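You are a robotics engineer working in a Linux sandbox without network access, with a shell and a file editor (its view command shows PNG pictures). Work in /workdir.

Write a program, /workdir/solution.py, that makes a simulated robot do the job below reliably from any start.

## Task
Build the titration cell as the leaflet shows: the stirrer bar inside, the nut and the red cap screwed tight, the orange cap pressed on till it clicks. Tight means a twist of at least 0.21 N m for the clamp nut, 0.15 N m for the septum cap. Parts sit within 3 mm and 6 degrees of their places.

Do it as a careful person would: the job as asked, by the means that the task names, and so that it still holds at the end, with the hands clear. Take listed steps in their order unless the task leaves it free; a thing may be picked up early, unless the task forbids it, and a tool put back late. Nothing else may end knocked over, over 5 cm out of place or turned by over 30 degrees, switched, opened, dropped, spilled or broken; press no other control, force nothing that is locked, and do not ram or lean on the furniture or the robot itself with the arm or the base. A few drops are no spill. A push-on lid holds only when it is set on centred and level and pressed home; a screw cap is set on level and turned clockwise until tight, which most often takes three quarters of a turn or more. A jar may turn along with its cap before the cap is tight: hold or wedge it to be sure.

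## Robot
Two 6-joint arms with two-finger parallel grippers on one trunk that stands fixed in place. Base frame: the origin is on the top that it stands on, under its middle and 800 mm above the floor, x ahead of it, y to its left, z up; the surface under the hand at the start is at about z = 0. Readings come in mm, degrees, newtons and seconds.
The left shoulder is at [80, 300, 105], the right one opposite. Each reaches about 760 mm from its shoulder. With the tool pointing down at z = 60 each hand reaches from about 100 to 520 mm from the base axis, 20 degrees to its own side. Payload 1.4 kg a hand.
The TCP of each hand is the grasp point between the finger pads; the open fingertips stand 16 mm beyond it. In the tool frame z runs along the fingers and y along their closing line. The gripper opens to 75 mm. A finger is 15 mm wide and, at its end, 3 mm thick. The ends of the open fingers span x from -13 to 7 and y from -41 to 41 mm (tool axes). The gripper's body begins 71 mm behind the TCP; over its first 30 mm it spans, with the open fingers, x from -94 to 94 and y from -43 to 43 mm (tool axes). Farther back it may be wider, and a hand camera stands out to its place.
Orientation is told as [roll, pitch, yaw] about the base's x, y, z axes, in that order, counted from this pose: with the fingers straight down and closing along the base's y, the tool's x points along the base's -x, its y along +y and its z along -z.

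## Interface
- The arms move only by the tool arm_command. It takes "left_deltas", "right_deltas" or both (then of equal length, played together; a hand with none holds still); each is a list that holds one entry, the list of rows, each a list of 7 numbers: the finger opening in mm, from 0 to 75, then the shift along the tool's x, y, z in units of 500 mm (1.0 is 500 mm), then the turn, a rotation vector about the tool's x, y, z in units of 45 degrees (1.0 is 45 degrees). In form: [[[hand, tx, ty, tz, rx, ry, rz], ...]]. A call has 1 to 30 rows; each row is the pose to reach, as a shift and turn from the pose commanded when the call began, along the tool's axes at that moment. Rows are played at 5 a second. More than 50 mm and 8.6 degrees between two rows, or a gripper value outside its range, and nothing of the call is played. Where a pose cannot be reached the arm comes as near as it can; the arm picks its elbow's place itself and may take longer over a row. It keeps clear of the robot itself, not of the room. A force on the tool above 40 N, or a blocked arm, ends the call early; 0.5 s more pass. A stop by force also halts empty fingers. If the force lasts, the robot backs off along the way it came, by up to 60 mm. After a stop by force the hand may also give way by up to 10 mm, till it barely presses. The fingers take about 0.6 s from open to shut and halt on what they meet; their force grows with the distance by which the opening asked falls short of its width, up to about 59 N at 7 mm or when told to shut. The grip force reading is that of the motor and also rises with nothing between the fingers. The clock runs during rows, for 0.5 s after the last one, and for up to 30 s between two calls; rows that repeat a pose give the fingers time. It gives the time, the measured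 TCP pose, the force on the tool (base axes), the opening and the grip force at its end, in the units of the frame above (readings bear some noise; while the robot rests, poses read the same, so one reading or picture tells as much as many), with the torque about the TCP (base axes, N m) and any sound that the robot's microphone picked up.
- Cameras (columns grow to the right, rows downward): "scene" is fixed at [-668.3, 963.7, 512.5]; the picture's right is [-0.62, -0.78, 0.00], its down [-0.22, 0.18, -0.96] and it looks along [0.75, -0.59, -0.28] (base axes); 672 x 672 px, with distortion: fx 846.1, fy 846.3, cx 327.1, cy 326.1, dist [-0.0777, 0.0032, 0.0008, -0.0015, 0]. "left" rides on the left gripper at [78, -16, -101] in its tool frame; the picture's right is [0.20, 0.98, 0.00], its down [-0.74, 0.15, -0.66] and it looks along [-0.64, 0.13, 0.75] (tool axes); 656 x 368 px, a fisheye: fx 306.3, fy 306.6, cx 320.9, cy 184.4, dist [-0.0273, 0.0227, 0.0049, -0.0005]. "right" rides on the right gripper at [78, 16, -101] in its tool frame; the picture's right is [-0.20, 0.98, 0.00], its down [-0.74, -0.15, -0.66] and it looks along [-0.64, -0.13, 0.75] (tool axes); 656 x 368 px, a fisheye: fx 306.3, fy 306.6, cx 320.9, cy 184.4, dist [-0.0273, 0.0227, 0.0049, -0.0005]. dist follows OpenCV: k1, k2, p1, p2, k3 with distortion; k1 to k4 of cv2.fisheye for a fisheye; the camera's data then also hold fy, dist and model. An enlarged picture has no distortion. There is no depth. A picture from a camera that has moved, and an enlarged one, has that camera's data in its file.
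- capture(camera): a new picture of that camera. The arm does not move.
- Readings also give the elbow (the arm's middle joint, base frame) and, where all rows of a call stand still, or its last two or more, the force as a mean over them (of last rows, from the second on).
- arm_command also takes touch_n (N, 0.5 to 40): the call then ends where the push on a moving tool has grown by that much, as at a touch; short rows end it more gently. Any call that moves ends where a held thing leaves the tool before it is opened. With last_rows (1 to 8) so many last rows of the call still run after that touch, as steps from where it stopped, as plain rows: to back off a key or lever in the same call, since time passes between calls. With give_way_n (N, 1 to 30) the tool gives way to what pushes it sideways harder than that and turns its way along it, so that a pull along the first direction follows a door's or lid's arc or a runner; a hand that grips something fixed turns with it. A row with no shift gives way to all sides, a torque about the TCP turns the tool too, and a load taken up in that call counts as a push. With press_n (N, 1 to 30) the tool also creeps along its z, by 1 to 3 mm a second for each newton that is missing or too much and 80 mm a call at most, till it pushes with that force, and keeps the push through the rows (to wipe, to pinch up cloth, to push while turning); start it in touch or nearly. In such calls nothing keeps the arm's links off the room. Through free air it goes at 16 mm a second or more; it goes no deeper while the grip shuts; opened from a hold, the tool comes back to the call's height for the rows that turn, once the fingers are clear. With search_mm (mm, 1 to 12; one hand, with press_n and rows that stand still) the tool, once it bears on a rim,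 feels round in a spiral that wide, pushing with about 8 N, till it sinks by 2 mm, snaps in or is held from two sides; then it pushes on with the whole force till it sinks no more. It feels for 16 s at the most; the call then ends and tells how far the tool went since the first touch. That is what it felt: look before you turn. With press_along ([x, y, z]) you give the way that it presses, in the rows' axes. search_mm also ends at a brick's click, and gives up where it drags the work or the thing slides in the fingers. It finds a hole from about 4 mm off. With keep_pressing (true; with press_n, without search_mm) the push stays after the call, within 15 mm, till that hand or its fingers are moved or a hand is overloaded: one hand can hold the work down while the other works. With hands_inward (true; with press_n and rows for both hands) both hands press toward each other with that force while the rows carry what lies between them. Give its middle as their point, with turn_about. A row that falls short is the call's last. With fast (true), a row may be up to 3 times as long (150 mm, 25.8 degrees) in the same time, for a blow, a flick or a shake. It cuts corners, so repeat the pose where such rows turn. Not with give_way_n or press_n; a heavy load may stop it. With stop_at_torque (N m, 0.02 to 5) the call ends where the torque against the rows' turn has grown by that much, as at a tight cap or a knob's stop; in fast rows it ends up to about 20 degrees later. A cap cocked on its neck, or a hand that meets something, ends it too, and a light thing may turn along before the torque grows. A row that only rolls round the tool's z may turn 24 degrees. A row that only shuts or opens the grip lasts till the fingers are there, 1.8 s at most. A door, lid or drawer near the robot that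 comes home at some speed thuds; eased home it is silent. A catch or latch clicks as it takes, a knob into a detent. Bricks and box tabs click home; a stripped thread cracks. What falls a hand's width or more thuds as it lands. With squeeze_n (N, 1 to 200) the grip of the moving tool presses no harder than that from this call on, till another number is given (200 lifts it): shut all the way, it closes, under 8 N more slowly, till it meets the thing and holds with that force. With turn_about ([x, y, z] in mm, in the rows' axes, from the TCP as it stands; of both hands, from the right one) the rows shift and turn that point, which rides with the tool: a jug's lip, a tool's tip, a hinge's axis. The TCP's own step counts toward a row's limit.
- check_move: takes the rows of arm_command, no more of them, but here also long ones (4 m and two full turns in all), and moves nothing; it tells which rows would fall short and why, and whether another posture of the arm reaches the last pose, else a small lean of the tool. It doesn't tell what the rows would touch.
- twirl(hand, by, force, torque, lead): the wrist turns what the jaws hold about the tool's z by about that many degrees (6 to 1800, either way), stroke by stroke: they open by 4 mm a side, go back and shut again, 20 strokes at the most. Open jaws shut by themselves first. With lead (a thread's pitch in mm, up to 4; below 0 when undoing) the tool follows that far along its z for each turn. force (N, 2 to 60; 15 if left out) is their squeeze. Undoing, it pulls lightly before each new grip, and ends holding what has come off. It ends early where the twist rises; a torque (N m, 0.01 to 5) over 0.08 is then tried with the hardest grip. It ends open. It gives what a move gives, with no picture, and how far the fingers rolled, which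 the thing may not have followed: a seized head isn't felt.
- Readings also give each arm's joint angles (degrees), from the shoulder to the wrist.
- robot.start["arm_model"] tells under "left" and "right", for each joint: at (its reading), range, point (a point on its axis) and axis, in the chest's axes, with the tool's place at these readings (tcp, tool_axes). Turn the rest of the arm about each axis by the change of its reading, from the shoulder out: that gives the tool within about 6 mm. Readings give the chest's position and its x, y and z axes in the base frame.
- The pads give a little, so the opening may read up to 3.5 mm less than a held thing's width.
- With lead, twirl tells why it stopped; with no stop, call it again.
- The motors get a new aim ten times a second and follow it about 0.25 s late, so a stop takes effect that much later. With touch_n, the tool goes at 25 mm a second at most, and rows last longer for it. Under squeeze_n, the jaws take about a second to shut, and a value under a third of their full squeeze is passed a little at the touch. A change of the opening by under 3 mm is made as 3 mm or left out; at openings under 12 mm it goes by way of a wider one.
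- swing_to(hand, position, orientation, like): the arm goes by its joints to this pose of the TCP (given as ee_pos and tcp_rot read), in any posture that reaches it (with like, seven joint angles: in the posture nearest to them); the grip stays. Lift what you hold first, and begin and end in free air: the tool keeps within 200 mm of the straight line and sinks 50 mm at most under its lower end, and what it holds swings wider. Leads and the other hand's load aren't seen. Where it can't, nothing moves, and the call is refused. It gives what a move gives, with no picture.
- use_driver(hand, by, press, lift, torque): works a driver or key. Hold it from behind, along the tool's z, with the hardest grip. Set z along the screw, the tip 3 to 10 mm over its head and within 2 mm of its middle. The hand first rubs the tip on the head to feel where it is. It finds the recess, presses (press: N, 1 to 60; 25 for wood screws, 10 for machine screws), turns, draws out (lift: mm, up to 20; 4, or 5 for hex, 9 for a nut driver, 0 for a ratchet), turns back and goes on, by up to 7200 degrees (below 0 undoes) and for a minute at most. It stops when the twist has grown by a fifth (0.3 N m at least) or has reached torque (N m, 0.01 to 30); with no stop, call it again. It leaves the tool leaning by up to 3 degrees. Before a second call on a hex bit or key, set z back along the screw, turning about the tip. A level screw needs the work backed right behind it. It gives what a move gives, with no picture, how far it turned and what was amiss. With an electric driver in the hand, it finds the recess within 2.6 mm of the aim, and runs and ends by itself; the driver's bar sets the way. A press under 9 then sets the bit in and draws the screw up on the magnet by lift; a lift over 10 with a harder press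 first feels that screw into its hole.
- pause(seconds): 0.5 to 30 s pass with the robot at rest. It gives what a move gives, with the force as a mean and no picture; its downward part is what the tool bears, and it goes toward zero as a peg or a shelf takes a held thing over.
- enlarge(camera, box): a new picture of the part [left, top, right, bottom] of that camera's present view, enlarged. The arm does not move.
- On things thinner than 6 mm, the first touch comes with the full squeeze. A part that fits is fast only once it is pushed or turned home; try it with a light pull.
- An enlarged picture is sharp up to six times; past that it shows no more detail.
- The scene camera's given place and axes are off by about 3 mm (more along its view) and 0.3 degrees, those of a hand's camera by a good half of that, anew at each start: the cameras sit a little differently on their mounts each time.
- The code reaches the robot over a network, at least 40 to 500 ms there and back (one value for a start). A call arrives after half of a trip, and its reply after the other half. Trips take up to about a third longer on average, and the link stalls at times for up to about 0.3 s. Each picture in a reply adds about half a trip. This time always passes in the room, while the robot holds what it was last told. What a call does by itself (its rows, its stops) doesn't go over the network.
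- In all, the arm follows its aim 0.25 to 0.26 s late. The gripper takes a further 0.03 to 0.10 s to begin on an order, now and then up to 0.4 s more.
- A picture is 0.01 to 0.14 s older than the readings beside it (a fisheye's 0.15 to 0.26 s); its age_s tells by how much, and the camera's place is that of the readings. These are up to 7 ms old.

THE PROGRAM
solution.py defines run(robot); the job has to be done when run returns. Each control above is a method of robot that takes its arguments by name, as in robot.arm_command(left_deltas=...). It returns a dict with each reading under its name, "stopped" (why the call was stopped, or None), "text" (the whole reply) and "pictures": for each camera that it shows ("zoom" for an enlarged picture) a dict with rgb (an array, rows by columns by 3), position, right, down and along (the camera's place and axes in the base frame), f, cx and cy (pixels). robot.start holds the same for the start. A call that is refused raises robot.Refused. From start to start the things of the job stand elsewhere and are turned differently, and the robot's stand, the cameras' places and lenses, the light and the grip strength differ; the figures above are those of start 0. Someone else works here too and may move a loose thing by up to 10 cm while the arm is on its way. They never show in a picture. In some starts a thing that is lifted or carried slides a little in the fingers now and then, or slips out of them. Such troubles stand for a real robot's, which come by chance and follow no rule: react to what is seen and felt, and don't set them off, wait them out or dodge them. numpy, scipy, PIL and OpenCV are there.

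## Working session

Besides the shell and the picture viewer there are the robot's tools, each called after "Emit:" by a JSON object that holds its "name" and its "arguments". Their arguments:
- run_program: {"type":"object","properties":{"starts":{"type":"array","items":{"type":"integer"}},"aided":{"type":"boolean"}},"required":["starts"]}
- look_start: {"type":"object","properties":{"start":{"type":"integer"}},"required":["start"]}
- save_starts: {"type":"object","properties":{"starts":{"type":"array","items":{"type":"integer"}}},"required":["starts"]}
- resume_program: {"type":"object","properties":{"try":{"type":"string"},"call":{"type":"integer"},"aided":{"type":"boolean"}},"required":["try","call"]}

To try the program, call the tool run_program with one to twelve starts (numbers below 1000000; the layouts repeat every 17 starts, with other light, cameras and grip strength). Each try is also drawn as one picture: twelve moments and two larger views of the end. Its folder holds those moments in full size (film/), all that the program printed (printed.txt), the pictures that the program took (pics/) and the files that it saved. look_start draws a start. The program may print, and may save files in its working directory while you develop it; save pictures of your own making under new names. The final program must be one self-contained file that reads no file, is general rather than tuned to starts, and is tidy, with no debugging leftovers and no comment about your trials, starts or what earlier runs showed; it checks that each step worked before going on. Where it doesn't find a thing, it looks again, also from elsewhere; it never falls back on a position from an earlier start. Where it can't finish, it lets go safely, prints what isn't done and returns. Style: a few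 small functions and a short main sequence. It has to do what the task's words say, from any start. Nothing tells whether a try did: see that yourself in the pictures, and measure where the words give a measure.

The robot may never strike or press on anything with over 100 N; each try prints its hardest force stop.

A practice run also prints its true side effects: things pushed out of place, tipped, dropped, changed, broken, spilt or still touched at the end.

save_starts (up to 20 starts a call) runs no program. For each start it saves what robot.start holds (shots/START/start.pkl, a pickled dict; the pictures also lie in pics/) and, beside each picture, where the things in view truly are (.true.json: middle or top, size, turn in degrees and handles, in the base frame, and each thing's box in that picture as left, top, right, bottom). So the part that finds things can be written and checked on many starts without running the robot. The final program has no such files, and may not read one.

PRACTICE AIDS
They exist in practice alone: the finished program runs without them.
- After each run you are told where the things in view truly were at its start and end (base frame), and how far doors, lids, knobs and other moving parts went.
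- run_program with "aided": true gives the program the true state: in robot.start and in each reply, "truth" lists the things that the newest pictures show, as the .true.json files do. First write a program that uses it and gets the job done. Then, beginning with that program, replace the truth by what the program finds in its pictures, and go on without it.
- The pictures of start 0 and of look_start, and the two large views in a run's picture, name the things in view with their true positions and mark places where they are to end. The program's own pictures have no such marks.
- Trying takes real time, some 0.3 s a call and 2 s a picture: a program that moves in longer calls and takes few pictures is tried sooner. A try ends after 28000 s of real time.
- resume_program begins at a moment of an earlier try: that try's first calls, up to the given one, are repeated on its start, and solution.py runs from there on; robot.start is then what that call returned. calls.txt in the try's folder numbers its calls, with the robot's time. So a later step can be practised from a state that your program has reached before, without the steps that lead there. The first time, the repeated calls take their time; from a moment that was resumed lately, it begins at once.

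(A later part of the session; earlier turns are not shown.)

```bash
cd /workdir; cat src/80_skills.py src/90_main.py
```

```text
# ---------------------------------------------------------------- taking and leaving

FIRM, LIGHT = 200, 12  # the squeeze to hold with, and one at which the fingers slip before a thread suffers


def take(rig, name):
    """Pick a part up.  Returns the hand, and a stopover if the part needs one."""
    world, part = rig.world, PARTS[name]
    side, held, stopover = plan_move(world, name)
    lift = UP * lift_of(name, world[name])
    rig.park(other(side))
    rig.grip[side] = part.width + AIR
    rig.reach(side, shifted(world[name] @ held, lift))
    for height in (lift, UP * 14, UP * 0):
        rig.settle(side, shifted(world[name] @ held, height), 1.0)
        if not rig.look(side, name):
            raise Mishap(f"the {name} is not where it was")
    rig.settle(side, world[name] @ held, 0.7)
    pinch(rig, side, name, FIRM)
    centre_in_hand(world, side, name)
    rig.shift(side, lift, 5)
    allow_slip(world, name)
    rig.look(side, name)
    return side, stopover


def pinch(rig, side, name, squeeze):
    if abs(rig.fingers(side, 0, squeeze_n=squeeze) - PARTS[name].width + 1.5) > 4:
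        raise Mishap(f"the fingers missed the {name}")


def at_grip(world, name, mm, degrees):
    """The doubt of a held part that may have shifted, and turned about the spot where it is held."""
    arm = lever(-world.local[name][:3, :3] @ PARTS[name].tips)
    return arm @ spread(mm, degrees) @ arm.T


def centre_in_hand(world, side, name):
    """The fingers have drawn a part into their middle plane, and it moves with them."""
    world.hand_over(name, side)
    world.loosen(name, at_grip(world, name, (0.3, 3, 0.3), (3, 1, 3)))
    T = world.local[name]
    axis, grip = T[:3, 2], carry(T, PARTS[name].tips)
    rows = np.array([[0, 1, 0, 0, 0, 0], [0, 0, 0, *np.cross(axis, [0, 1, 0])]]) @ lever(grip - T[:3, 3])
    world.constrain(name, rows, [-grip[1], -np.degrees(axis[1])], [0.15, 0.4])


def allow_slip(world, name):
    """Allow for a held part having slid down or swung between the fingers."""
    down = np.r_[world[world.parent[name]][2, :3] * [1, 0, 1], 0, 0, 0]
    world.loosen(name, np.outer(down, down) + at_grip(world, name, (0.25, 0.03, 0.25), (0.1, 1.5, 0.1)))


def holding_spin(world, side, name, T, height, seated):
    """The spin of a part's pose that suits the hand that holds it."""
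    part = PARTS[name]
    spins = np.array([spin(b) for b in (BEARINGS if part.round and upright(T) else [0])])
    return spins[middle_best(rate_holds(Room(world), side, part, T, T @ spins @ inv(world.local[name]), height, seated))]


def lower(rig, side, name, floor, slow_over):
    """Let a held part down till it rests on something or is 3 mm under a height; slowly over another."""
    world, behind = rig.world, 0
    while behind < 5 and world[name][2, 3] > floor - 3:
        before = world[name][2, 3]
        step = min(max(before - floor, 0) + 3, 7 if before > slow_over else 20)
        rig.shift(side, -UP * step, 1.5)
        behind += step - (before - world[name][2, 3])
    rig.shift(side, UP * max(behind - 3, 0), 1.5)


def let_go(rig, side, name, parent):
    """Open the fingers and draw them away."""
    world = rig.world
    world.hand_over(name, parent)
    world.loosen(name, spread(1, 1.5))
    rig.aim[side] = world.read[side]
    rig.fingers(side, PARTS[name].width + SLACK, squeeze_n=FIRM)
    rig.shift(side, UP * 28 - world[side][:3, 2] * 10, 5)


def set_down(rig, side, name, rest):
    """Stand a held part on the bench."""
    world = rig.world
    rest = rest @ holding_spin(world, side, name, rest, 40, False)
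    rig.reach(side, shifted(rest @ inv(world.local[name]), UP * 30))
    allow_slip(world, name)
    rig.look(side, name)
    rig.settle(side, shifted(rest @ inv(world.local[name]), UP * 8))
    lower(rig, side, name, rest[2, 3] - 6, 0)
    let_go(rig, side, name, None)
    world.loosen(name, spread((1, 1, 5), 1))
    tilt = swing(world[name][:3, 2], rest[:3, 2])
    world.constrain(name, np.eye(6)[2:5], [rest[2, 3] - world[name][2, 3], *tilt[:2]], [0.2, 0.3, 0.3])


# ---------------------------------------------------------------- fitting in

def hosts(name):
    return hosts(PARTS[name].host) + [PARTS[name].host] if PARTS[name].host else []


def off_seat(world, name):
    """How far a part is beside its seat and over it, and by how much it is turned against it."""
    T, seat = world[name], seat_pose(world, name)
    turned_by = angle(T[:3, 2], seat[:3, 2]) if PARTS[name].round else norm(gap(seat, T)[3:])
    return norm((T - seat)[:2, 3]), (T - seat)[2, 3], turned_by


def post_watcher(rig, side, name, tool):
    """Put the free hand where its camera sees a held part's foot from another side than the working one."""
    world, part = rig.world, PARTS[name]
    eye = carry(tool, world.local[side + " camera"][:3, 3])
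    foot = tool @ world.local[name]
    targets = np.vstack([carry(foot, circle(6) * part.width / 2 + UP * z) for z in (-4, 2, 8, 14)])
    tools = np.array([shifted(tool, UP * z) for z in (-part.travel, 0, 40)])
    keep_off = [robot_cloud(world, side, tools), robot_cloud(world, side, world[side])]
    goal = viewpoint(world, other(side), targets, 230, keep_off, [eye], name, world.hand_bodies(side, tool))
    rig.grip[other(side)] = 75
    return goal is not None and rig.travel(other(side), goal)


def check_stand(rig, watcher):
    """Make sure that the stand is still where it was; True if it is."""
    world = rig.world
    if world.shows(rig.lenses[watcher], "stand") < 0.5 or rig.look(watcher, "stand"):
        return True
    find_again(rig, "stand")
    return False


def look_at_seat(rig, hands, name):
    """Measure a part and what takes it; True if any camera saw the part."""
    world, seen = rig.world, False
    around = np.vstack([carry(world[thing], PARTS[thing].hull) for thing in (name, PARTS[name].host)])
    for hand in hands:
        view = rig.picture(hand, around)
        for host in hosts(name)[-2:]:
            if world.shows(view, host) > 0.4:
                world.measure(view, host)
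        seen |= world.measure(view, name)
    return seen


def over_seat(world, name, turn, height):
    """The tool pose that holds a part at a height over the mouth of its seat."""
    return shifted(seat_pose(world, name) @ turn @ inv(world.local[name]), UP * (PARTS[name].travel + height))


def bring(rig, side, name):
    """Carry a part to over its seat.  Returns its spin there, and the hands that watch it."""
    world = rig.world
    for _ in range(2):
        turn = holding_spin(world, side, name, seat_pose(world, name), PARTS[name].travel + HOVER, True)
        watched = post_watcher(rig, side, name, over_seat(world, name, turn, 4))
        if not watched or check_stand(rig, other(side)):
            break
    rig.reach(side, over_seat(world, name, turn, HOVER))
    return turn, [other(side), side] if watched else [side]


def align(rig, side, name, turn, hands):
    """Line a held part up just over the mouth of its seat."""
    world = rig.world
    entry = (0, 0, 0) if PARTS[name].round else PARTS["clamp nut"].seat  # the lid meets the stud first
    allow_slip(world, name)
    for height in (HOVER, 4, 4):
        rig.settle(side, over_seat(world, name, turn, height), 0.5, carry(world.local[name], entry))
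        if not look_at_seat(rig, hands, name):
            raise Mishap(f"the {name} cannot be seen in the fingers")
    rig.settle(side, over_seat(world, name, turn, 3), 0.4, carry(world.local[name], entry))


def press(rig, side, point, force):
    """Push straight down at a point, stir a little to overcome friction, and ease off again."""
    start, read = rig.aim[side], rig.world.read[side]
    ramp = [start @ inv(read) @ rig.world.links[side].straining(read, point, f)
            for f in np.linspace(0, force, int(force / 2) + 2)]
    stir = [shifted(ramp[-1], by) for by in circle(6) * 2.5]
    if rig.play(side, ramp[1:] + stir + ramp[-1:], rest=2):
        rig.play(side, ramp[-2::-1], rest=1)
    else:
        rig.play(side, [start], rest=1)


def push_home(rig, side, name, hands):
    """Push a part that has been let down ever harder, as long as it is in line.  True if it is in."""
    world, part, rig.heard = rig.world, PARTS[name], ""
    for force in range(0, part.push + 1, 5):
        if force > 10 and len(hands) > 1:
            rig.park(other(side))
            hands.remove(other(side))
        if force:
            press(rig, side, world[name][:3, 3], force)
        allow_slip(world, name)
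        look_at_seat(rig, hands, name)
        beside, over, _ = off_seat(world, name)
        if name == "orange cap":
            if "click" in rig.heard:
                return True
        elif over < part.rest + 0.9 and beside < 2.2 and force >= min(part.push, 10) * (not part.twist):
            return True
        if beside > 2.2 and over > part.travel - 3:
            return False
    return name != "orange cap" and over < part.rest + 2 and beside < 2.2


def insert(rig, side, name):
    """Bring a held part into its seat, in a few attempts.  Returns the hands that watch it."""
    world, part = rig.world, PARTS[name]
    turn, hands = bring(rig, side, name)
    for _ in range(4):
        align(rig, side, name, turn, hands)
        floor = seat_pose(world, name)[2, 3]
        if name == "stirrer bar":
            rig.shift(side, UP * (floor - world[name][2, 3]), 3)
            return hands
        lower(rig, side, name, floor, floor + part.travel - 5)
        if push_home(rig, side, name, hands):
            return hands
        rig.shift(side, UP * (floor + part.travel + HOVER - world[name][2, 3]), 3)
        world.unsettle(name)
    raise Mishap(f"the {name} does not go in")


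# ---------------------------------------------------------------- screwing

def about(point, degrees):
    return pose(point) @ spin(degrees) @ pose(-point)


def stroke_range(world, side, name):
    """How far the hand can swing clockwise and back about a part's axis, in degrees."""
    room, axis = Room(world, [name]), world[name][:3, 3]
    steps = np.arange(1, 25) * 5
    free = [room.rate(side, np.array([about(axis, way * a) @ world[side] for a in steps]),
                      PARTS[name].width + AIR, -UP * PARTS[name].rest) for way in (-1, 1)]
    return [5 * int(np.cumprod(scores > 0.25).sum()) for scores in free]


def swing_hand(rig, side, axis, degrees, step, **options):
    """Turn the hand's command about an upright axis, keeping the strain that it has."""
    world, count = rig.world, int(abs(degrees) / step) + 1
    strain = rig.aim[side] @ inv(world.read[side])
    turns = [about(axis, degrees * (k + 1) / count) for k in range(count)]
    return rig.play(side, [strain @ world.reading_for(side, T @ world[side]) for T in turns], rest=1, **options)


def twist(rig, side, axis):
    """The torque (N m) with which a part resists being turned clockwise about its axis."""
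    arm = (rig.world[side][:3, 3] - axis) / 1000
    return rig.reply[side + "_torque"][2] + np.cross(arm, rig.reply[side + "_wrist_force"])[2]


def regrip(rig, side, name, hold, squeeze):
    """Open, swing round to a hold given by the tool's pose against the part's origin, and shut again."""
    world = rig.world
    rig.aim[side] = world.read[side]
    rig.fingers(side, PARTS[name].width + AIR)
    swing_hand(rig, side, world[name][:3, 3], gap(world[side], hold)[5], 6.5)
    world.loosen(name, spread((0.3, 0.3, 0.5), 0.3))
    if not look_at_seat(rig, [side], name) or off_seat(world, name)[0] > 3.5:
        raise Mishap(f"the {name} came off its thread")
    rig.settle(side, shifted(hold, world[name][:3, 3]), 0.8)
    pinch(rig, side, name, squeeze)


def tighten(rig, side, name):
    """Turn a firmly held part in small steps; True once it resists with the twist that it needs."""
    axis, turned_by, resisted = rig.world[name][:3, 3], 0, 0
    while turned_by < 20 and resisted < PARTS[name].twist:
        step = 2 if resisted < 0.12 else 0.7
        swing_hand(rig, side, axis, -step, 1)
        turned_by, resisted = turned_by + step, twist(rig, side, axis)
    return resisted >= PARTS[name].twist


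def screw(rig, side, name):
    """Run a part down its thread stroke by stroke in a light grip, then tighten it in a firm one."""
    world, part = rig.world, PARTS[name]
    rig.park(other(side))
    ahead, back = stroke_range(world, side, name)
    stroke = min(ahead + back, 120)
    if stroke < 20:
        raise Stuck(f"no room to turn the {name}")
    back = np.clip(stroke / 2, stroke - ahead, back)
    hold = spin(back) @ shifted(world[side], -world[name][:3, 3])
    world.hand_over(name, part.host)
    pinch(rig, side, name, LIGHT)
    degrees = stroke - back
    for _ in range(int(3600 / stroke)):
        axis, rig.aim[side] = world[name][:3, 3], shifted(world.read[side], -UP * 3)
        free = swing_hand(rig, side, axis, -degrees, 4.5, stop_at_torque=0.2) and twist(rig, side, axis) < 0.17
        if not free:
            regrip(rig, side, name, spin(min(15 - stroke / 2, 0)) @ hold, FIRM)
            if tighten(rig, side, name):
                return
        regrip(rig, side, name, hold, LIGHT)
        degrees = stroke
    raise Stuck(f"the {name} does not get tight")


# ---------------------------------------------------------------- the job

def find_again(rig, name):
    """Search for a thing that is not where it should be, beginning there."""
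    near = rig.world[name][:3, 3]
    rig.world.forget(name)
    search(rig, [name], near)
    if not rig.world.knows(name):
        raise Stuck(f"the {name} is lost")


def free_hands(rig):
    """Stand what the hands hold on the bench, and take them away."""
    world = rig.world
    for side in SIDES:
        if not rig.load(side):
            rig.aim[side] = world.read[side]
            rig.fingers(side, min(world.opening[side] + SLACK, 75), squeeze_n=FIRM)
        if world[side][2, 3] < 260:
            rig.shift(side, UP * 30 - world[side][:3, 2] * 10, 5)
        rig.park(side)
    for side in SIDES:
        for name in rig.load(side):
            spot = next(free_spots(Room(world), PARTS[name], [side]))
            set_down(rig, side, name, pose(spot) @ spin(heading(world[name][:3, 0])))
            rig.park(side)


def in_place(world, name):
    beside, over, turned_by = off_seat(world, name)
    return beside < 2.8 and abs(over) < 2.5 and turned_by < 5


def install(rig, name):
    """Take a part, bring it into its seat, fasten it and check that it stays there."""
    world, part = rig.world, PARTS[name]
    for _ in range(3):
        side, stopover = take(rig, name)
        if stopover is None:
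            break
        set_down(rig, side, name, stopover)
    hands = insert(rig, side, name)
    if part.twist:
        screw(rig, side, name)
        hands = [side]
    let_go(rig, side, name, part.host)
    if name == "stirrer bar":
        world.forget(name)
    elif not (look_at_seat(rig, hands, name) and in_place(world, name)):
        raise Mishap(f"the {name} does not sit in its place")


def persist(rig, name):
    """Install a part; after a mishap, clear the hands, find the part again and start over."""
    for attempt in range(6):
        try:
            if attempt:
                free_hands(rig)
            if attempt and rig.world.knows(name):
                find_again(rig, name)
            return install(rig, name)
        except Mishap as mishap:
            print(mishap)
    raise Stuck(f"the {name} could not be put in place")


def run(robot):
    rig, todo = Rig(robot), list(STEPS)
    try:
        for side in SIDES:
            rig.shift(side, UP * 15)
            rig.park(side)
        survey(rig)
        for name in missing(rig.world, ["stand", *STEPS]):
            raise Stuck(f"the {name} was not found")
        while todo:
            persist(rig, todo[0])
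            print("in place:", todo.pop(0))
    except (Stuck, Mishap, robot.Refused) as trouble:
        print(f"{trouble}; not done: {', '.join(todo)}")
    free_hands(rig)
```

```bash
cd /workdir; cat dev/devtools.py dev/main12.py dev/mk.sh dev/sh.py dev/t18.py dev/fake.py dev/lib.py dev/crop.py
```

```text
# ---- development only
import json, pickle, sys, time, os
np.set_printoptions(precision=1,suppress=True,linewidth=200)
LONG={'titration stand':'stand','cell lid':'lid','blue indicator electrode':'blue electrode','green generator electrode':'green electrode','septum cap':'red cap','drying tube cap':'orange cap'}
def truth_pose(t):
    n=LONG.get(t['name'],t['name']); off={'stand':9.7,'lid':16}.get(n,0); h=t['size'][2]
    return n,pose(t['centre'])@spin(t['yaw'])@pose(R=rot([t['tilt'],0,0]))@pose([0,-off,-h/2 if t['tilt'] else t['foot_top_z'][0]-t['centre'][2]])
def overlay(view,bodies,k=1,step=1.0,im=None):
    if im is None: im=cv2.resize(view.rgb[:,:,::-1].copy(),None,fx=k,fy=k,interpolation=cv2.INTER_CUBIC)
    for solids,T in bodies:
        _,uv,_=view.outline(solids,T,max(step,6/k/view.scale(T[:3,3])))
        for u,v in uv: cv2.circle(im,(int(((u+.5)*k-.5)*16),int(((v+.5)*k-.5)*16)),10,(255,0,255),-1,cv2.LINE_AA,4)
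    return im
class Dev:
    n=0; clock=0; calls=0; truth={}; known={}; quiet=False; verbose=True; log=None
import builtins
def say(*a): builtins.print(*a,file=Dev.log,flush=True)
class Spy:
    def __init__(s,r): s.r=r; s.start=r.start; s.Refused=r.Refused
    def __getattr__(s,k):
        def f(**kw):
            r=getattr(s.r,k)(**kw); Dev.calls+=1
            Dev.truth={LONG.get(t['name'],t['name']):t for t in r.get('truth',[])}; Dev.known.update(Dev.truth); Dev.clock=r.get('clock',Dev.clock)
            ex=[l for l in r['text'].split('\n') if not l.startswith(('left_','right_','chest','clock','left joints','right joints'))]
            if k=='arm_command' and ex: say('   !',Dev.calls,ex)
            return r
        return f
def instrument(robot):
    Dev.log=open('log.txt','w'); os.makedirs('dbg',exist_ok=True)
    pic,match,learn=Rig.picture,World.match,World.learn
    def picture(self,side,points=None):
        v=pic(self,side,points); Dev.n+=1; v.id=Dev.n; v.im=v.rgb[:,:,::-1].copy()
        w=self.world; state=dict(flaws=w.flaws,read=w.read,opening=w.opening,parent=w.parent,local=w.local,P=w.P.astype(np.float64))
        cv2.imwrite('dbg/%03d.png'%v.id,v.im)
        pickle.dump(dict(state=state,lens={k:x for k,x in v.lens.items() if k!='rgb'},camera=v.camera,truth=Dev.truth,call=Dev.calls),open('dbg/%03d.pkl'%v.id,'wb'))
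        return v
    def m(self,view,name,*a,**k):
        share,les=match(self,view,name,*a,**k)
        if Dev.quiet: return share,les
        if les is not None:
            T=nudged(self[name],les[2])
            if share>SEEN*0.6: overlay(view,[(PARTS[name].solids,T)],im=view.im); cv2.imwrite('dbg/%03d.jpg'%view.id,view.im)
            t=Dev.truth.get(name); err=(carry(self[name],PARTS[name].middle*[0,1,1])-t['centre']) if t else ''
            say('  p%d %s %s %.2f'%(view.id,view.camera[0],name,share),les[2],'chi %.0f'%(les[2]@np.linalg.solve(les[1],les[2])),'est-true',err,t['tilt'] if t else '')
        else: say('  p%d %s %s none'%(view.id,view.camera[0],name))
        return share,les
    Rig.picture,World.match=picture,m
    ident=recognise
    def identify_(world,view,name,spot,*a):
        LOG.clear(); Dev.quiet=True; r=ident(world,view,name,spot,*a); Dev.quiet=False; t=Dev.known.get(name)
        best=max(LOG,key=lambda x:x[1]+x[2],default=None)
        if best or t and norm(spot[:2]-t['centre'][:2])<30: say('  i%d %s %s'%(view.id,name,'FOUND' if r[0]>0.5 else 'no'),spot.round(),'%.2f %.2f %.2f up %.0f'%(*best[1:4],best[4][2,2]) if best else '-','true off %.0f'%norm((carry(best[4],PARTS[name].middle) if best else spot)[:2]-t['centre'][:2]) if t else '')
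        if r[0]>.5: overlay(view,[(PARTS[name].solids,best[4])],im=view.im); cv2.imwrite('dbg/%03d.jpg'%view.id,view.im)
        return r
    globals()['recognise']=identify_
    pickle.dump({k:v for k,v in robot.start.items()},open('start.pkl','wb'))
    return Spy(robot)
def status(rig,side,name,tag=''):
    w=rig.world; r=rig.reply; S=seat_pose(w,name); T=w[name]
    say(' ',tag,'c%d'%Dev.calls,'off seat',T[:3,3]-S[:3,3],'tilt %.1f'%angle(T[:3,2],S[:3,2]),'lag',gap(w.read[side],rig.aim[side]),'F',r[side+'_wrist_force'],r[side+'_torque'],'q4 %.0f'%r[side+'_joint angles'][4] if side+'_joint angles' in r else '','g',r[side+'_opening'])
def aided_start(rig):
    w=rig.world
    for t in rig.robot.start['truth']:
        n,T=truth_pose(t); w.put(n,T,spread((.5,.5,.2),(.2,.2,1) if upright(T) else 2))
    for side in SIDES: rig.shift(side,UP*15); rig.park(side)
    for side in SIDES:
        eyes=[]
        for k in range(2):
            g=viewpoint(w,side,carry(w['stand'],PARTS['stand'].hull[::5]),300,[robot_cloud(w,other(side),w[other(side)])],eyes,'stand')
            rig.travel(side,g); rig.look(side,['stand']); eyes.append(w[side+' camera'][:3,3])
        rig.park(side); say(side,w.flaws[side])
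def errors(w):
    out=''
    for n,p in PARTS.items():
        if n not in w.things: out+=' MISSING:'+n; continue
        if n not in Dev.known: out+=' ?'+n; continue
        T=truth_pose(Dev.known[n])[1]; e=carry(w[n],p.middle)-carry(T,p.middle); a=abs(angle(w[n][:3,2],UP)-Dev.known[n]['tilt']) if p.round else abs((gap(w[n],T)[5]+90)%180-90 if 'holder' in n else gap(w[n],T)[5])
        out+=' %s:%.0f'%(n[:3],norm(e)) if norm(e)<9 and a<6 else ' BAD:%s%s/%.0f'%(n,e.round(),a)
    return out
_run=run
def wrap_log(fn,after=None,before=None):
    f=globals()[fn]
    def g(*a,**k):
        if before: before(*a)
        r=f(*a,**k)
        if after: after(r,*a)
        return r
    globals()[fn]=g
def print(*a): say('PRINT',*a,'c%d t%d'%(Dev.calls,Dev.clock)); sys.stdout.write(' '.join(map(str,a))+'\n') if not str(a[0]).startswith('in place') else 0
def st(tag): return lambda r,rig,side,name,*a: status(rig,side,name,tag+(' %s'%r if isinstance(r,(bool,np.bool_)) else ''))
wrap_log('survey',lambda r,rig: say('SURVEY %d calls %d pics %.0fs'%(Dev.calls,Dev.n,Dev.clock),errors(rig.world)))
wrap_log('install',lambda r,rig,name: say('truth',Dev.truth.get(name)),lambda rig,name: (say('==',name,'c%d'%Dev.calls),setattr(Dev,'name',name)))
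wrap_log('plan_move',lambda r,w,name: say('plan',r[0],'lean %.0f'%angle(r[1][:3,2],-UP),'stop',None if r[2] is None else r[2][:3,3]))
wrap_log('take',lambda r,rig,name: say('held',rig.world.local[name][:3,3],rig.world.local[name][:3,2],rig.reply[r[0]+'_opening']))
wrap_log('bring',lambda r,rig,side,name: say('hands',r[1]))
for fn in ('align','lower','push_home','regrip','tighten'): wrap_log(fn,st(fn))
wrap_log('press',lambda r,rig,side,p,f: status(rig,side,Dev.name,'pressed %d'%f),lambda rig,side,p,f: status(rig,side,Dev.name,'seen'))
wrap_log('in_place',lambda r,w,name: say('in_place',r,np.array(off_seat(w,name))))
wrap_log('stroke_range',lambda r,*a: say('range',r))
def _sw(r,rig,side,axis,deg,step):
    if deg<0: say('  turn %.1f did %.1f tw %.2f'%(deg,gap(Dev.before,rig.world[side])[5],twist(rig,side,axis)),r,rig.reply[side+'_wrist_force'],rig.reply[side+'_finger_force'])
wrap_log('swing_hand',_sw,lambda rig,side,*a: setattr(Dev,'before',rig.world[side]))
wrap_log('find_again',lambda r,rig,name: say('refound',name,rig.world[name][:3,3],rig.world[name][:3,2],Dev.known.get(name)))
_play=Rig.play
def play(self,side,poses,rest=0,**o):
    r=_play(self,side,poses,rest,**o)
    if norm(self.reply[side+'_wrist_force'])>9: say('   F',Dev.calls,self.reply[side+'_wrist_force'],'lag',gap(self.world.read[side],self.aim[side]))
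    return r
Rig.play=play
def run(robot):
    _run(instrument(robot))
#!/bin/bash
cd /workdir; cat src/*.py dev/devtools.py "$@" > solution.py; python3 -c "
import ast;ast.parse(open('solution.py').read())"
import sys,re
# sh.py run from_regex to_regex [exclude_regex] : compact log
L=open(sys.argv[1]+'/log.txt').read().split('\n'); on=False; ex=sys.argv[4] if len(sys.argv)>4 else r'^  p\d'
for l in L:
    if on and re.search(sys.argv[3],l): break
    if re.search(sys.argv[2],l): on=True
    if on and not re.search(ex,l):
        l=re.sub(r' +',' ',l).replace('[ ','[').replace(' ]',']').replace('off seat ','').replace(', ',' ').replace('-0. ','0 ').replace('0. ','0 ').replace('. ',' ').replace('0.','.')
        if l.startswith('truth {'): l=re.sub(r"'size.*?\]|'|name|centre|foot_top_z|:",'',l)
        print(l[:int(sys.argv[5]) if len(sys.argv)>5 else 170])
exec(open('/workdir/dev/fake.py').read())
s=int(sys.argv[2]); os.chdir('/tmp'); f=Fake(s); World.measure=lambda s,v,n,*a: True
def survey(rig):
    tw=true_world(s)
    for n in tw.things: rig.world.put(n,tw[n],spread(1,1))
_p=pinch
def pinch(rig,side,name,sq): f.width=PARTS[name].width-1.5; return _p(rig,side,name,sq)
def lower(rig,side,name,floor,slow): rig.shift(side,UP*(max(floor,0)+PARTS[name].rest-rig.world[name][2,3]))
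tw_n=[0]
def twist(rig,side,axis): tw_n[0]+=1; return .5*(tw_n[0]%10>5)
_pr=press
def press(rig,*a): _pr(rig,*a); rig.heard='click'
def in_place(w,n): return True
def picture(self,side,points=None): v=self.lenses[side]; v.T=self.world[v.camera]; return v
Rig.picture=picture
exec(open(sys.argv[1]).read())
run(f)
"""A kinematic stand-in for the robot: catches crashes before a real try."""
exec(open('/workdir/dev/lib.py').read())
from lay import layout
class Fake:
    Refused=RuntimeError
    def __init__(s,n):
        s.start=pickle.load(open(f'/workdir/shots/{n}/start.pkl','rb')); s.start['truth']=list(layout(n).values())
        s.T={h:tool_pose(s.start,h) for h in SIDES}; s.g={h:75 for h in SIDES}; s.width=10
    def reply(s):
        r=dict(text='',stopped=None,truth=[],clock=0)
        for h in SIDES:
            r.update({h+'_ee_pos':s.T[h][:3,3],h+'_tcp_rot':Rotation.from_matrix(s.T[h][:3,:3]@FINGERS_DOWN).as_euler('xyz',degrees=True),h+'_opening':s.g[h],h+'_wrist_force':[0,0,0],h+'_torque':[0,0,0],h+'_finger_force':0})
        return r
    def arm_command(s,**kw):
        for h in SIDES:
            if h+'_deltas' in kw:
                rows=np.array(kw[h+'_deltas'][0]); assert len(rows)<=30; r=rows[-1]
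                s.T[h]=s.T[h]@pose(r[1:4]*500,rot(r[4:]*45)); s.g[h]=r[0] if r[0] else s.width
        return s.reply()
    def enlarge(s,camera,box): return {**s.reply(),'pictures':{'zoom':s.start['pictures'][camera]}}
    def capture(s,camera): return {**s.reply(),'pictures':{camera:s.start['pictures'][camera]}}
import glob, json, pickle, sys
sys.path.insert(0,'/workdir/dev')
for _f in sorted(glob.glob('/workdir/src/*.py')):
    exec(compile(open(_f).read(),_f,'exec'))
exec(compile(open('/workdir/dev/devtools.py').read(),'devtools','exec'))
from mont import mont
np.set_printoptions(precision=2,suppress=True,linewidth=160)
def loadpic(stem):
    p=json.load(open(stem+'.json')); p['rgb']=cv2.imread(stem+'.png')[:,:,::-1].copy(); return p
def shape_report(items,solids,blur=0.3,free=(1,1,1,1),minn=15):
    """items: [(view,T)] -> per circle / wall least-squares corrections"""
    acc={}
    for view,T in items:
        eye=carry(inv(T),view.eye); scale=view.scale(T[:3,3]); R=T[:3,:3]
        for si,s in enumerate(solids):
            for gi,(p,al,out) in enumerate(s.edges(eye,max(0.7,3/scale))):
                P=carry(T,p); uv=view.project(P); keep=view.inside(uv)
                keep[keep]=~hidden(view.eye,carry(T,p+.2*out)[keep],[(solids,T)]+view.screens)
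                if keep.sum()<1: continue
                p,al,P,uv,out=p[keep],al[keep],P[keep],uv[keep],out[keep]
                nr=unit(view.project(P+.1*al@R.T)-uv)[:,::-1]*[1,-1]; sg=max(blur*scale,.9)
                off,cl=view.crossings(uv,nr,int(3*sg)+1); pull=cl*np.exp(-.5*(off/sg)**2)
                j=pull.argmax(1); ii=np.arange(len(j)); miss=off[ii,j]; w=pull[ii,j]
                a=np.einsum('nij,nj->ni',view.slopes(P),nr)@R
                if isinstance(s,Lathe):
                    rad=unit((p-s.at)*[1,1,0]); key=(si,'c',*s.profile[s.corners[gi]]) if gi<len(s.corners) else (si,'w',round(float(norm((p-s.at)[:,:2],axis=1).mean()),1),round(float(p[:,2].mean())))
                else: continue
                J=np.c_[(a*rad).sum(1),a[:,2],a[:,0],a[:,1]]*free
                acc.setdefault(key,[]).append(np.c_[J,miss,w])
    for key in sorted(acc):
        A=np.vstack(acc[key]); J,m,w=A[:,:4],A[:,4],A[:,5]
        if len(A)<minn: continue
        x=np.linalg.solve(J.T@(J*w[:,None])+np.eye(4)*30,J.T@(w*m))
        print(key[0],key[1],'%5.1f %5.1f'%key[2:],'n%5d found %.2f'%(len(A),w.mean()),'dr,dz,dx,dy',x.round(2))
EXTRA={0:{'stirrer bar':(400,-80)},4:{'stirrer bar':(430,-330)},7:{'stirrer bar':(400,-250)},8:{'septum':(400,-380)}}
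def true_world(s):
    from lay import layout
    w=World(pickle.load(open(f'/workdir/shots/{s%17}/start.pkl','rb')))
    for t in layout(s).values(): w.put(*truth_pose(t),spread(1,1))
    for n,p in EXTRA.get(s%17,{}).items(): w.put(n,pose([*p,0]),spread(1,1))
    return w
def replay(run,i):
    """world and view of debug picture i"""
    d=pickle.load(open(f'{run}/dbg/{i:03d}.pkl','rb')); w=World(pickle.load(open(f'{run}/start.pkl','rb')))
    w.__dict__.update(d['state']); v=View({**d['lens'],'rgb':cv2.imread(f'{run}/dbg/{i:03d}.png')[:,:,::-1].copy()},d['camera']); v.T=w[v.camera]; v.truth=d['truth']
    return w,v
"""crop.py run out cols half gamma  i:name ... : enlarged crops around the estimated part, with overlay beside"""
exec(open('/workdir/dev/lib.py').read())
def crop(run,i,name,mm=None,px=330,truth=False,gamma=0.7,both=True,at=None):
    w,v=replay(run,i); p=PARTS[name]
    T=w[name]
    sh,les=w.match(v,name)
    if les is not None and sh>0.2: T=nudged(T,les[2])
    c=carry(T,p.middle if at is None else at); uv=v.project(c); h=(mm or p.size*1.35)*v.scale(c); k=px/(2*h)
    M=np.array([[k,0,-k*uv[0]+px/2],[0,k,-k*uv[1]+px/2]])
    im=cv2.warpAffine(v.rgb[:,:,::-1],M,(px,px),flags=cv2.INTER_CUBIC); im=(255*(im/255.)**gamma).astype(np.uint8)
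    o=im.copy(); _,q,_=v.outline(p.solids,T,6/k/v.scale(c))
    for u in q@M[:,:2].T+M[:,2]: cv2.circle(o,(int(u[0]*16),int(u[1]*16)),12,(255,0,255),-1,cv2.LINE_AA,4)
    cv2.putText(im,'%d %.2f'%(i,sh),(3,14),0,.5,(0,255,255),1)
    return [im,o] if both else [o]
if __name__=='__main__':
    run,out,cols=sys.argv[1],sys.argv[2],int(sys.argv[3]); ims=[]
    for a in sys.argv[4:]:
        i,n=a.split(':'); n=[k for k in PARTS if k.startswith(n)][0]; ims+=crop(run,int(i),n)
    mont(ims,out,cols)
```

```bash
cd /workdir; ls runs/018_start131 | head; python3 dev/sh.py runs/018_start131 '== orange' 'ZZZZ' '^  (p|i)\d' 200 | head -90
```

```text
calls.txt
dbg
film
film.png
log.txt
pics
printed.txt
solution.py
start.pkl
== orange cap c963
plan right lean 34 stop None
PRINT the orange cap is not where it was c982 t1706
refound orange cap [448.7 -10.9 -.] [0 0 1.] {'name': 'drying tube cap' 'centre': [448.0 -87.0 8.0] 'size': [25.0 25.0 16.0] 'yaw': 14.0 'tilt': 0 'foot_top_z': [.0 16.0]}
== orange cap c991
plan left lean 34 stop None
held [8.4 0 19.7] [-.6 0 -.8] 24.1
hands ['right' 'left']
 align c1034 [.5 -.5 13.2] tilt .2 lag [-.7 .5 1.4 0 -.1 -.] F [-.5 .4 -.5] [.02 .01 .01] q4 67 g 24.1
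 lower c1037 [.3 -.3 5.6] tilt .6 lag [-.4 .2 -1.3 .5 .4 -.1] F [-1.2 1.4 -1.5] [-.04 -.04 .03] q4 64 g 24.1
 seen c1039 [.1 -.1 5.3] tilt .6 lag [-.4 .2 -1.3 .5 .4 -.1] F [-1.2 1.4 -1.5] [-.04 -.04 .03] q4 64 g 24.1
 pressed 5 c1041 [.3 -1.3 5.3] tilt .3 lag [-.7 1.4 -1.4 .3 .1 .2] F [-1.3 1.7 -.4] [-.01 -.02 .03] q4 65 g 24.1
 seen c1043 [.6 -.7 4.7] tilt .4 lag [-.7 1.4 -1.4 .3 .1 .2] F [-1.3 1.7 -.4] [-.01 -.02 .03] q4 65 g 24.1
 F 1044 [-.6 -.3 9.7] lag [-16.6 21.4 -34 8.7 6.6 .]
 pressed 10 c1045 [.7 -.5 4.7] tilt .4 lag [-.8 1.2 -1.3 .5 .1 -.] F [.3 -1.1 1.4] [-.01 .03 .01] q4 64 g 23.9
 seen c1048 [.4 -.2 5.1] tilt .5 lag [-.8 1.1 -1.4 .5 .1 -.] F [-.6 -.3 .3] [-.02 .0 -.02] q4 64 g 23.9
 F 1049 [.0 -.6 14.4] lag [-24.9 32.3 -47 12.7 9.8 -.]
 pressed 15 c1050 [0 -.2 5.] tilt .6 lag [-.5 1.1 -1.3 .4 .1 .1] F [-.3 .3 1.3] [-.04 .04 .03] q4 64 g 23.9
 seen c1051 [.1 -.2 5.] tilt .4 lag [-.5 1.1 -1.3 .4 .1 .1] F [-.3 .3 1.3] [-.04 .04 .03] q4 64 g 23.9
 F 1052 [.2 -.8 18.8] lag [-34.3 44.2 -55.1 16.3 12.8 .1]
 pressed 20 c1053 [.1 0 5.1] tilt .5 lag [-.5 .9 -1.3 .5 .2 .] F [-.4 .0 2.4] [.0 .0 .02] q4 64 g 23.9
 seen c1054 [.1 -.1 5.1] tilt .4 lag [-.5 .9 -1.3 .5 .2 .] F [-.4 .0 2.4] [.0 .0 .02] q4 64 g 23.9
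 ! 1055 ['heard: snap']
 F 1055 [1.0 -1.6 23.1] lag [-44 57.1 -62 2.3 15.7 .1]
 pressed 25 c1056 [.2 .3 3.9] tilt .1 lag [-.8 .5 -.1 .3 -.1 .1] F [-1.8 1.1 -1.1] [-.06 .02 -.01] q4 65 g 23.9
 seen c1057 [-.2 0 3.8] tilt .2 lag [-.8 .5 -.1 .3 -.1 .1] F [-1.8 1.1 -1.1] [-.06 .02 -.01] q4 65 g 23.9
 F 1058 [.6 -1.3 27.6] lag [-53 68.8 -69.4 24.2 18.9 .2]
 pressed 30 c1059 [-1 -.2 3.8] tilt .2 lag [-.1 .7 -.1 .3 0 .1] F [-.2 .9 -1.3] [-.04 .02 -.02] q4 65 g 23.9
 seen c1060 [-.4 .1 3.8] tilt .3 lag [-.1 .7 -.1 .3 0 .1] F [-.2 .9 -1.3] [-.04 .02 -.02] q4 65 g 23.9
 F 1061 [-.4 .1 31.7] lag [-63 81.5 -74.8 28.3 22.3 .1]
 pressed 35 c1062 [-.5 0 4.] tilt .2 lag [0 .7 -.2 .3 0 .1] F [-2.1 1.6 -1.4] [-.06 -.01 .0] q4 64 g 23.9
 push_home False c1063 [-.3 .1 3.9] tilt .2 lag [0 .7 -.2 .3 0 .1] F [-2.1 1.6 -1.4] [-.06 -.01 .0] q4 64 g 23.9
 align c1086 [-.3 .8 15.3] tilt .2 lag [.2 -.7 -.2 -.1 -.1 -.] F [-1.7 .8 -.9] [-.01 -.03 .01] q4 68 g 23.9
 lower c1089 [.6 -.8 12.9] tilt 1.2 lag [-.4 .5 -2.9 .8 .8 .1] F [-1.3 1.4 -3.0] [-.06 -.05 -.01] q4 65 g 23.9
 seen c1090 [-.7 .6 4.4] tilt .5 lag [-.4 .5 -2.9 .8 .8 .1] F [-1.3 1.4 -3.0] [-.06 -.05 -.01] q4 65 g 23.9
 pressed 5 c1092 [-.7 .4 4.5] tilt .2 lag [-.5 .8 -3 .5 .6 .] F [-1.0 1.2 -2.2] [.01 -.02 -.02] q4 66 g 23.9
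 seen c1093 [-.3 0 3.9] tilt .2 lag [-.5 .8 -3 .5 .6 .] F [-1.0 1.2 -2.2] [.01 -.02 -.02] q4 66 g 23.9
 F 1094 [-.1 .2 1.3] lag [-16 21.1 -36.5 8.8 7.4 .3]
 pressed 10 c1095 [0 -.2 4.4] tilt .2 lag [-.7 .9 -3.2 .5 .6 .] F [-.1 .7 -.3] [-.05 -.03 .02] q4 66 g 23.9
 seen c1096 [-.1 -.1 3.9] tilt .2 lag [-.7 .9 -3.2 .5 .6 .] F [-.1 .7 -.3] [-.05 -.03 .02] q4 66 g 23.9
 F 1097 [.3 1.0 15.3] lag [-24.9 32.2 -49.7 12.8 1.5 .5]
 pressed 15 c1098 [.3 -.2 4.3] tilt .2 lag [-1 .8 -3.2 .5 .6 .1] F [-1.0 .2 -1.2] [-.02 -.05 .01] q4 66 g 23.9
 seen c1099 [0 -.2 3.8] tilt .2 lag [-1 .8 -3.2 .5 .6 .1] F [-1.0 .2 -1.2] [-.02 -.05 .01] q4 66 g 23.9
 F 1100 [.7 -.4 18.2] lag [-34.6 43.7 -58.3 16.6 13.6 .5]
 pressed 20 c1101 [-.4 -.3 4.1] tilt .2 lag [-.6 .7 -3 .5 .6 .1] F [-.2 -.3 .4] [.03 .0 .03] q4 66 g 23.9
 seen c1102 [-.2 -.1 3.8] tilt .2 lag [-.6 .7 -3 .5 .6 .1] F [-.2 -.3 .4] [.03 .0 .03] q4 66 g 23.9
 F 1103 [.8 -.8 23.1] lag [-44.1 56.5 -65.9 2.7 16.6 .4]
 pressed 25 c1104 [-.2 -.2 4.4] tilt .2 lag [-.5 .5 -3 .6 .6 .2] F [.1 .0 .3] [.0 .03 .01] q4 66 g 23.9
 seen c1105 [-.2 0 3.8] tilt .2 lag [-.5 .5 -3 .6 .6 .2] F [.1 .0 .3] [.0 .03 .01] q4 66 g 23.9
 F 1106 [.1 -.5 27.8] lag [-54.3 69.2 -73.1 25 2.2 .5]
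 pressed 30 c1107 [-.1 0 4.3] tilt .3 lag [-.5 .3 -3 .4 .5 .] F [.4 -.4 -1.0] [-.02 .0 .05] q4 66 g 23.9
 seen c1108 [-.3 0 3.9] tilt .3 lag [-.5 .3 -3 .4 .5 .] F [.4 -.4 -1.0] [-.02 .0 .05] q4 66 g 23.9
 F 1109 [-.9 .0 31.8] lag [-63.4 8.4 -78.1 29.2 23.5 .4]
 pressed 35 c1110 [-.9 -.1 4.3] tilt .4 lag [.2 .2 -2.9 .5 .6 .2] F [-2.3 1.8 -3.0] [-.01 -.01 .0] q4 66 g 23.9
 push_home False c1111 [-.5 .1 4.] tilt .4 lag [.2 .2 -2.9 .5 .6 .2] F [-2.3 1.8 -3.0] [-.01 -.01 .0] q4 66 g 23.9
 align c1135 [0 .3 14.1] tilt .1 lag [0 -.3 .9 .1 0 -.3] F [.8 -1.6 .4] [.02 .01 .02] q4 68 g 23.9
 lower c1138 [-.7 .3 5.4] tilt .9 lag [.8 -.5 -1.8 .7 .6 -.3] F [.5 .6 .7] [.0 -.04 -.02] q4 65 g 23.9
 seen c1139 [.3 -.6 4.1] tilt 1.8 lag [.8 -.5 -1.8 .7 .6 -.3] F [.5 .6 .7] [.0 -.04 -.02] q4 65 g 23.9
 pressed 5 c1141 [.8 -.6 4.] tilt 1.9 lag [.3 -.5 -1.7 .5 .6 -.2] F [.0 .0 -.3] [-.02 .01 -.04] q4 65 g 23.9
 seen c1142 [.5 -.7 4.1] tilt 2.1 lag [.3 -.5 -1.7 .5 .6 -.2] F [.0 .0 -.3] [-.02 .01 -.04] q4 65 g 23.9
 F 1143 [.1 -.5 1.2] lag [-16.4 2.7 -35.4 9.1 7.4 -.2]
 pressed 10 c1144 [.6 -.6 4.] tilt 2.1 lag [.2 -.7 -1.6 .6 .5 -.4] F [-1.6 .9 .1] [.0 -.02 .02] q4 65 g 23.9
 seen c1145 [.5 -.8 4.] tilt 2.2 lag [.2 -.7 -1.6 .6 .5 -.4] F [-1.6 .9 .1] [.0 -.02 .02] q4 65 g 23.9
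 F 1146 [1.0 -.1 14.3] lag [-25.1 31.4 -49.2 13.2 1.8 -.1]
 pressed 15 c1147 [1 -1 4.] tilt 1.8 lag [-.2 -.6 -1.4 .7 .8 -.3] F [-.6 .4 -.4] [-.04 .01 -.01] q4 64 g 23.9
 seen c1148 [.6 -1 3.8] tilt 1.8 lag [-.2 -.6 -1.4 .7 .8 -.3] F [-.6 .4 -.4] [-.04 .01 -.01] q4 64 g 23.9
 F 1149 [-.3 -.6 18.1] lag [-35.8 45.1 -57.4 17 14.2 .]
 pressed 20 c1150 [.2 -1.1 4.1] tilt 2.0 lag [.2 -.6 -1.6 .5 .8 -.3] F [-.1 .1 .1] [.0 -.01 .0] q4 65 g 23.9
 seen c1151 [.4 -.9 3.9] tilt 2.1 lag [.2 -.6 -1.6 .5 .8 -.3] F [-.1 .1 .1] [.0 -.01 .0] q4 65 g 23.9
 F 1152 [-.6 .6 22.9] lag [-45.4 57.3 -65 21.2 17.3 -.1]
 pressed 25 c1153 [.3 -.9 4.2] tilt 2.0 lag [.2 -.8 -1.7 .6 .7 -.3] F [1.1 .6 .2] [-.02 -.02 -.02] q4 65 g 23.9
 seen c1154 [.3 -.7 4.2] tilt 2.1 lag [.2 -.8 -1.7 .6 .7 -.3] F [1.1 .6 .2] [-.02 -.02 -.02] q4 65 g 23.9
 F 1155 [-.2 -.3 28.3] lag [-55.1 69.9 -72.3 25.7 2.7 .]
 pressed 30 c1156 [.1 -.3 4.1] tilt 2.0 lag [.4 -1.3 -1.5 .6 .7 -.4] F [.4 .9 -.9] [-.02 .01 .02] q4 65 g 23.9
 seen c1157 [.1 -.6 4.] tilt 1.9 lag [.4 -1.3 -1.5 .6 .7 -.4] F [.4 .9 -.9] [-.02 .01 .02] q4 65 g 23.9
 F 1158 [-1.0 .4 31.0] lag [-65.4 82.9 -77.3 29.8 24.2 -.1]
 pressed 35 c1159 [-.1 0 4.2] tilt 2.1 lag [.7 -1.9 -1.6 .3 .7 -.3] F [.0 1.1 .0] [-.01 .02 .0] q4 65 g 23.9
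 push_home False c1160 [0 -.4 4.2] tilt 1.8 lag [.7 -1.9 -1.6 .3 .7 -.3] F [.0 1.1 .0] [-.01 .02 .0] q4 65 g 23.9
 align c1177 [.2 0 16.9] tilt .1 lag [-.2 .1 -2 .1 .1 -.] F [-1.1 1.5 -1.4] [-.03 .02 .0] q4 65 g 23.9
 lower c1181 [1.2 -1.8 5.6] tilt 1.0 lag [-1.1 1.6 -5.1 .6 .6 -.] F [-.9 .8 -1.9] [-.02 -.01 .0] q4 61 g 23.9
 seen c1182 [-.7 .8 3.6] tilt 2.0 lag [-1.1 1.6 -5.1 .6 .6 -.] F [-.9 .8 -1.9] [-.02 -.01 .0] q4 61 g 23.9
 pressed 5 c1184 [-.3 .9 3.9] tilt 1.8 lag [-1.5 1.5 -5.4 .4 .6 -.1] F [.1 .0 .6] [.04 .0 -.03] q4 61 g 23.9
 seen c1185 [-.8 .9 4.] tilt 1.7 lag [-1.5 1.5 -5.4 .4 .6 -.1] F [.1 .0 .6] [.04 .0 -.03] q4 61 g 23.9
 F 1186 [-.1 1.4 1.0] lag [-19.5 24.2 -41.9 9.4 7.9 -.1]
 pressed 10 c1187 [-.8 1 3.7] tilt 1.6 lag [-1.5 1.4 -5.1 .4 .5 -.1] F [-.3 -.4 1.5] [.03 .0 .03] q4 61 g 23.9
 seen c1188 [-.8 .8 3.6] tilt 1.7 lag [-1.5 1.4 -5.1 .4 .5 -.1] F [-.3 -.4 1.5] [.03 .0 .03] q4 61 g 23.9
 F 1189 [-.3 .5 15.4] lag [-28.6 35.9 -56.3 13.6 11.4 .1]
 pressed 15 c1190 [-1.4 .8 3.9] tilt 1.8 lag [-.8 1.3 -5.3 .4 .5 -.1] F [-.8 .6 -.1] [.0 .01 -.01] q4 61 g 23.9
 seen c1191 [-1 1 3.8] tilt 1.9 lag [-.8 1.3 -5.3 .4 .5 -.1] F [-.8 .6 -.1] [.0 .01 -.01] q4 61 g 23.9
 F 1192 [-.8 .8 18.0] lag [-39.5 49.4 -63.7 17.6 14.6 .2]Exception ignored on flushing sys.stdout:
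BrokenPipeError: [Errno 32] Broken pipe
```

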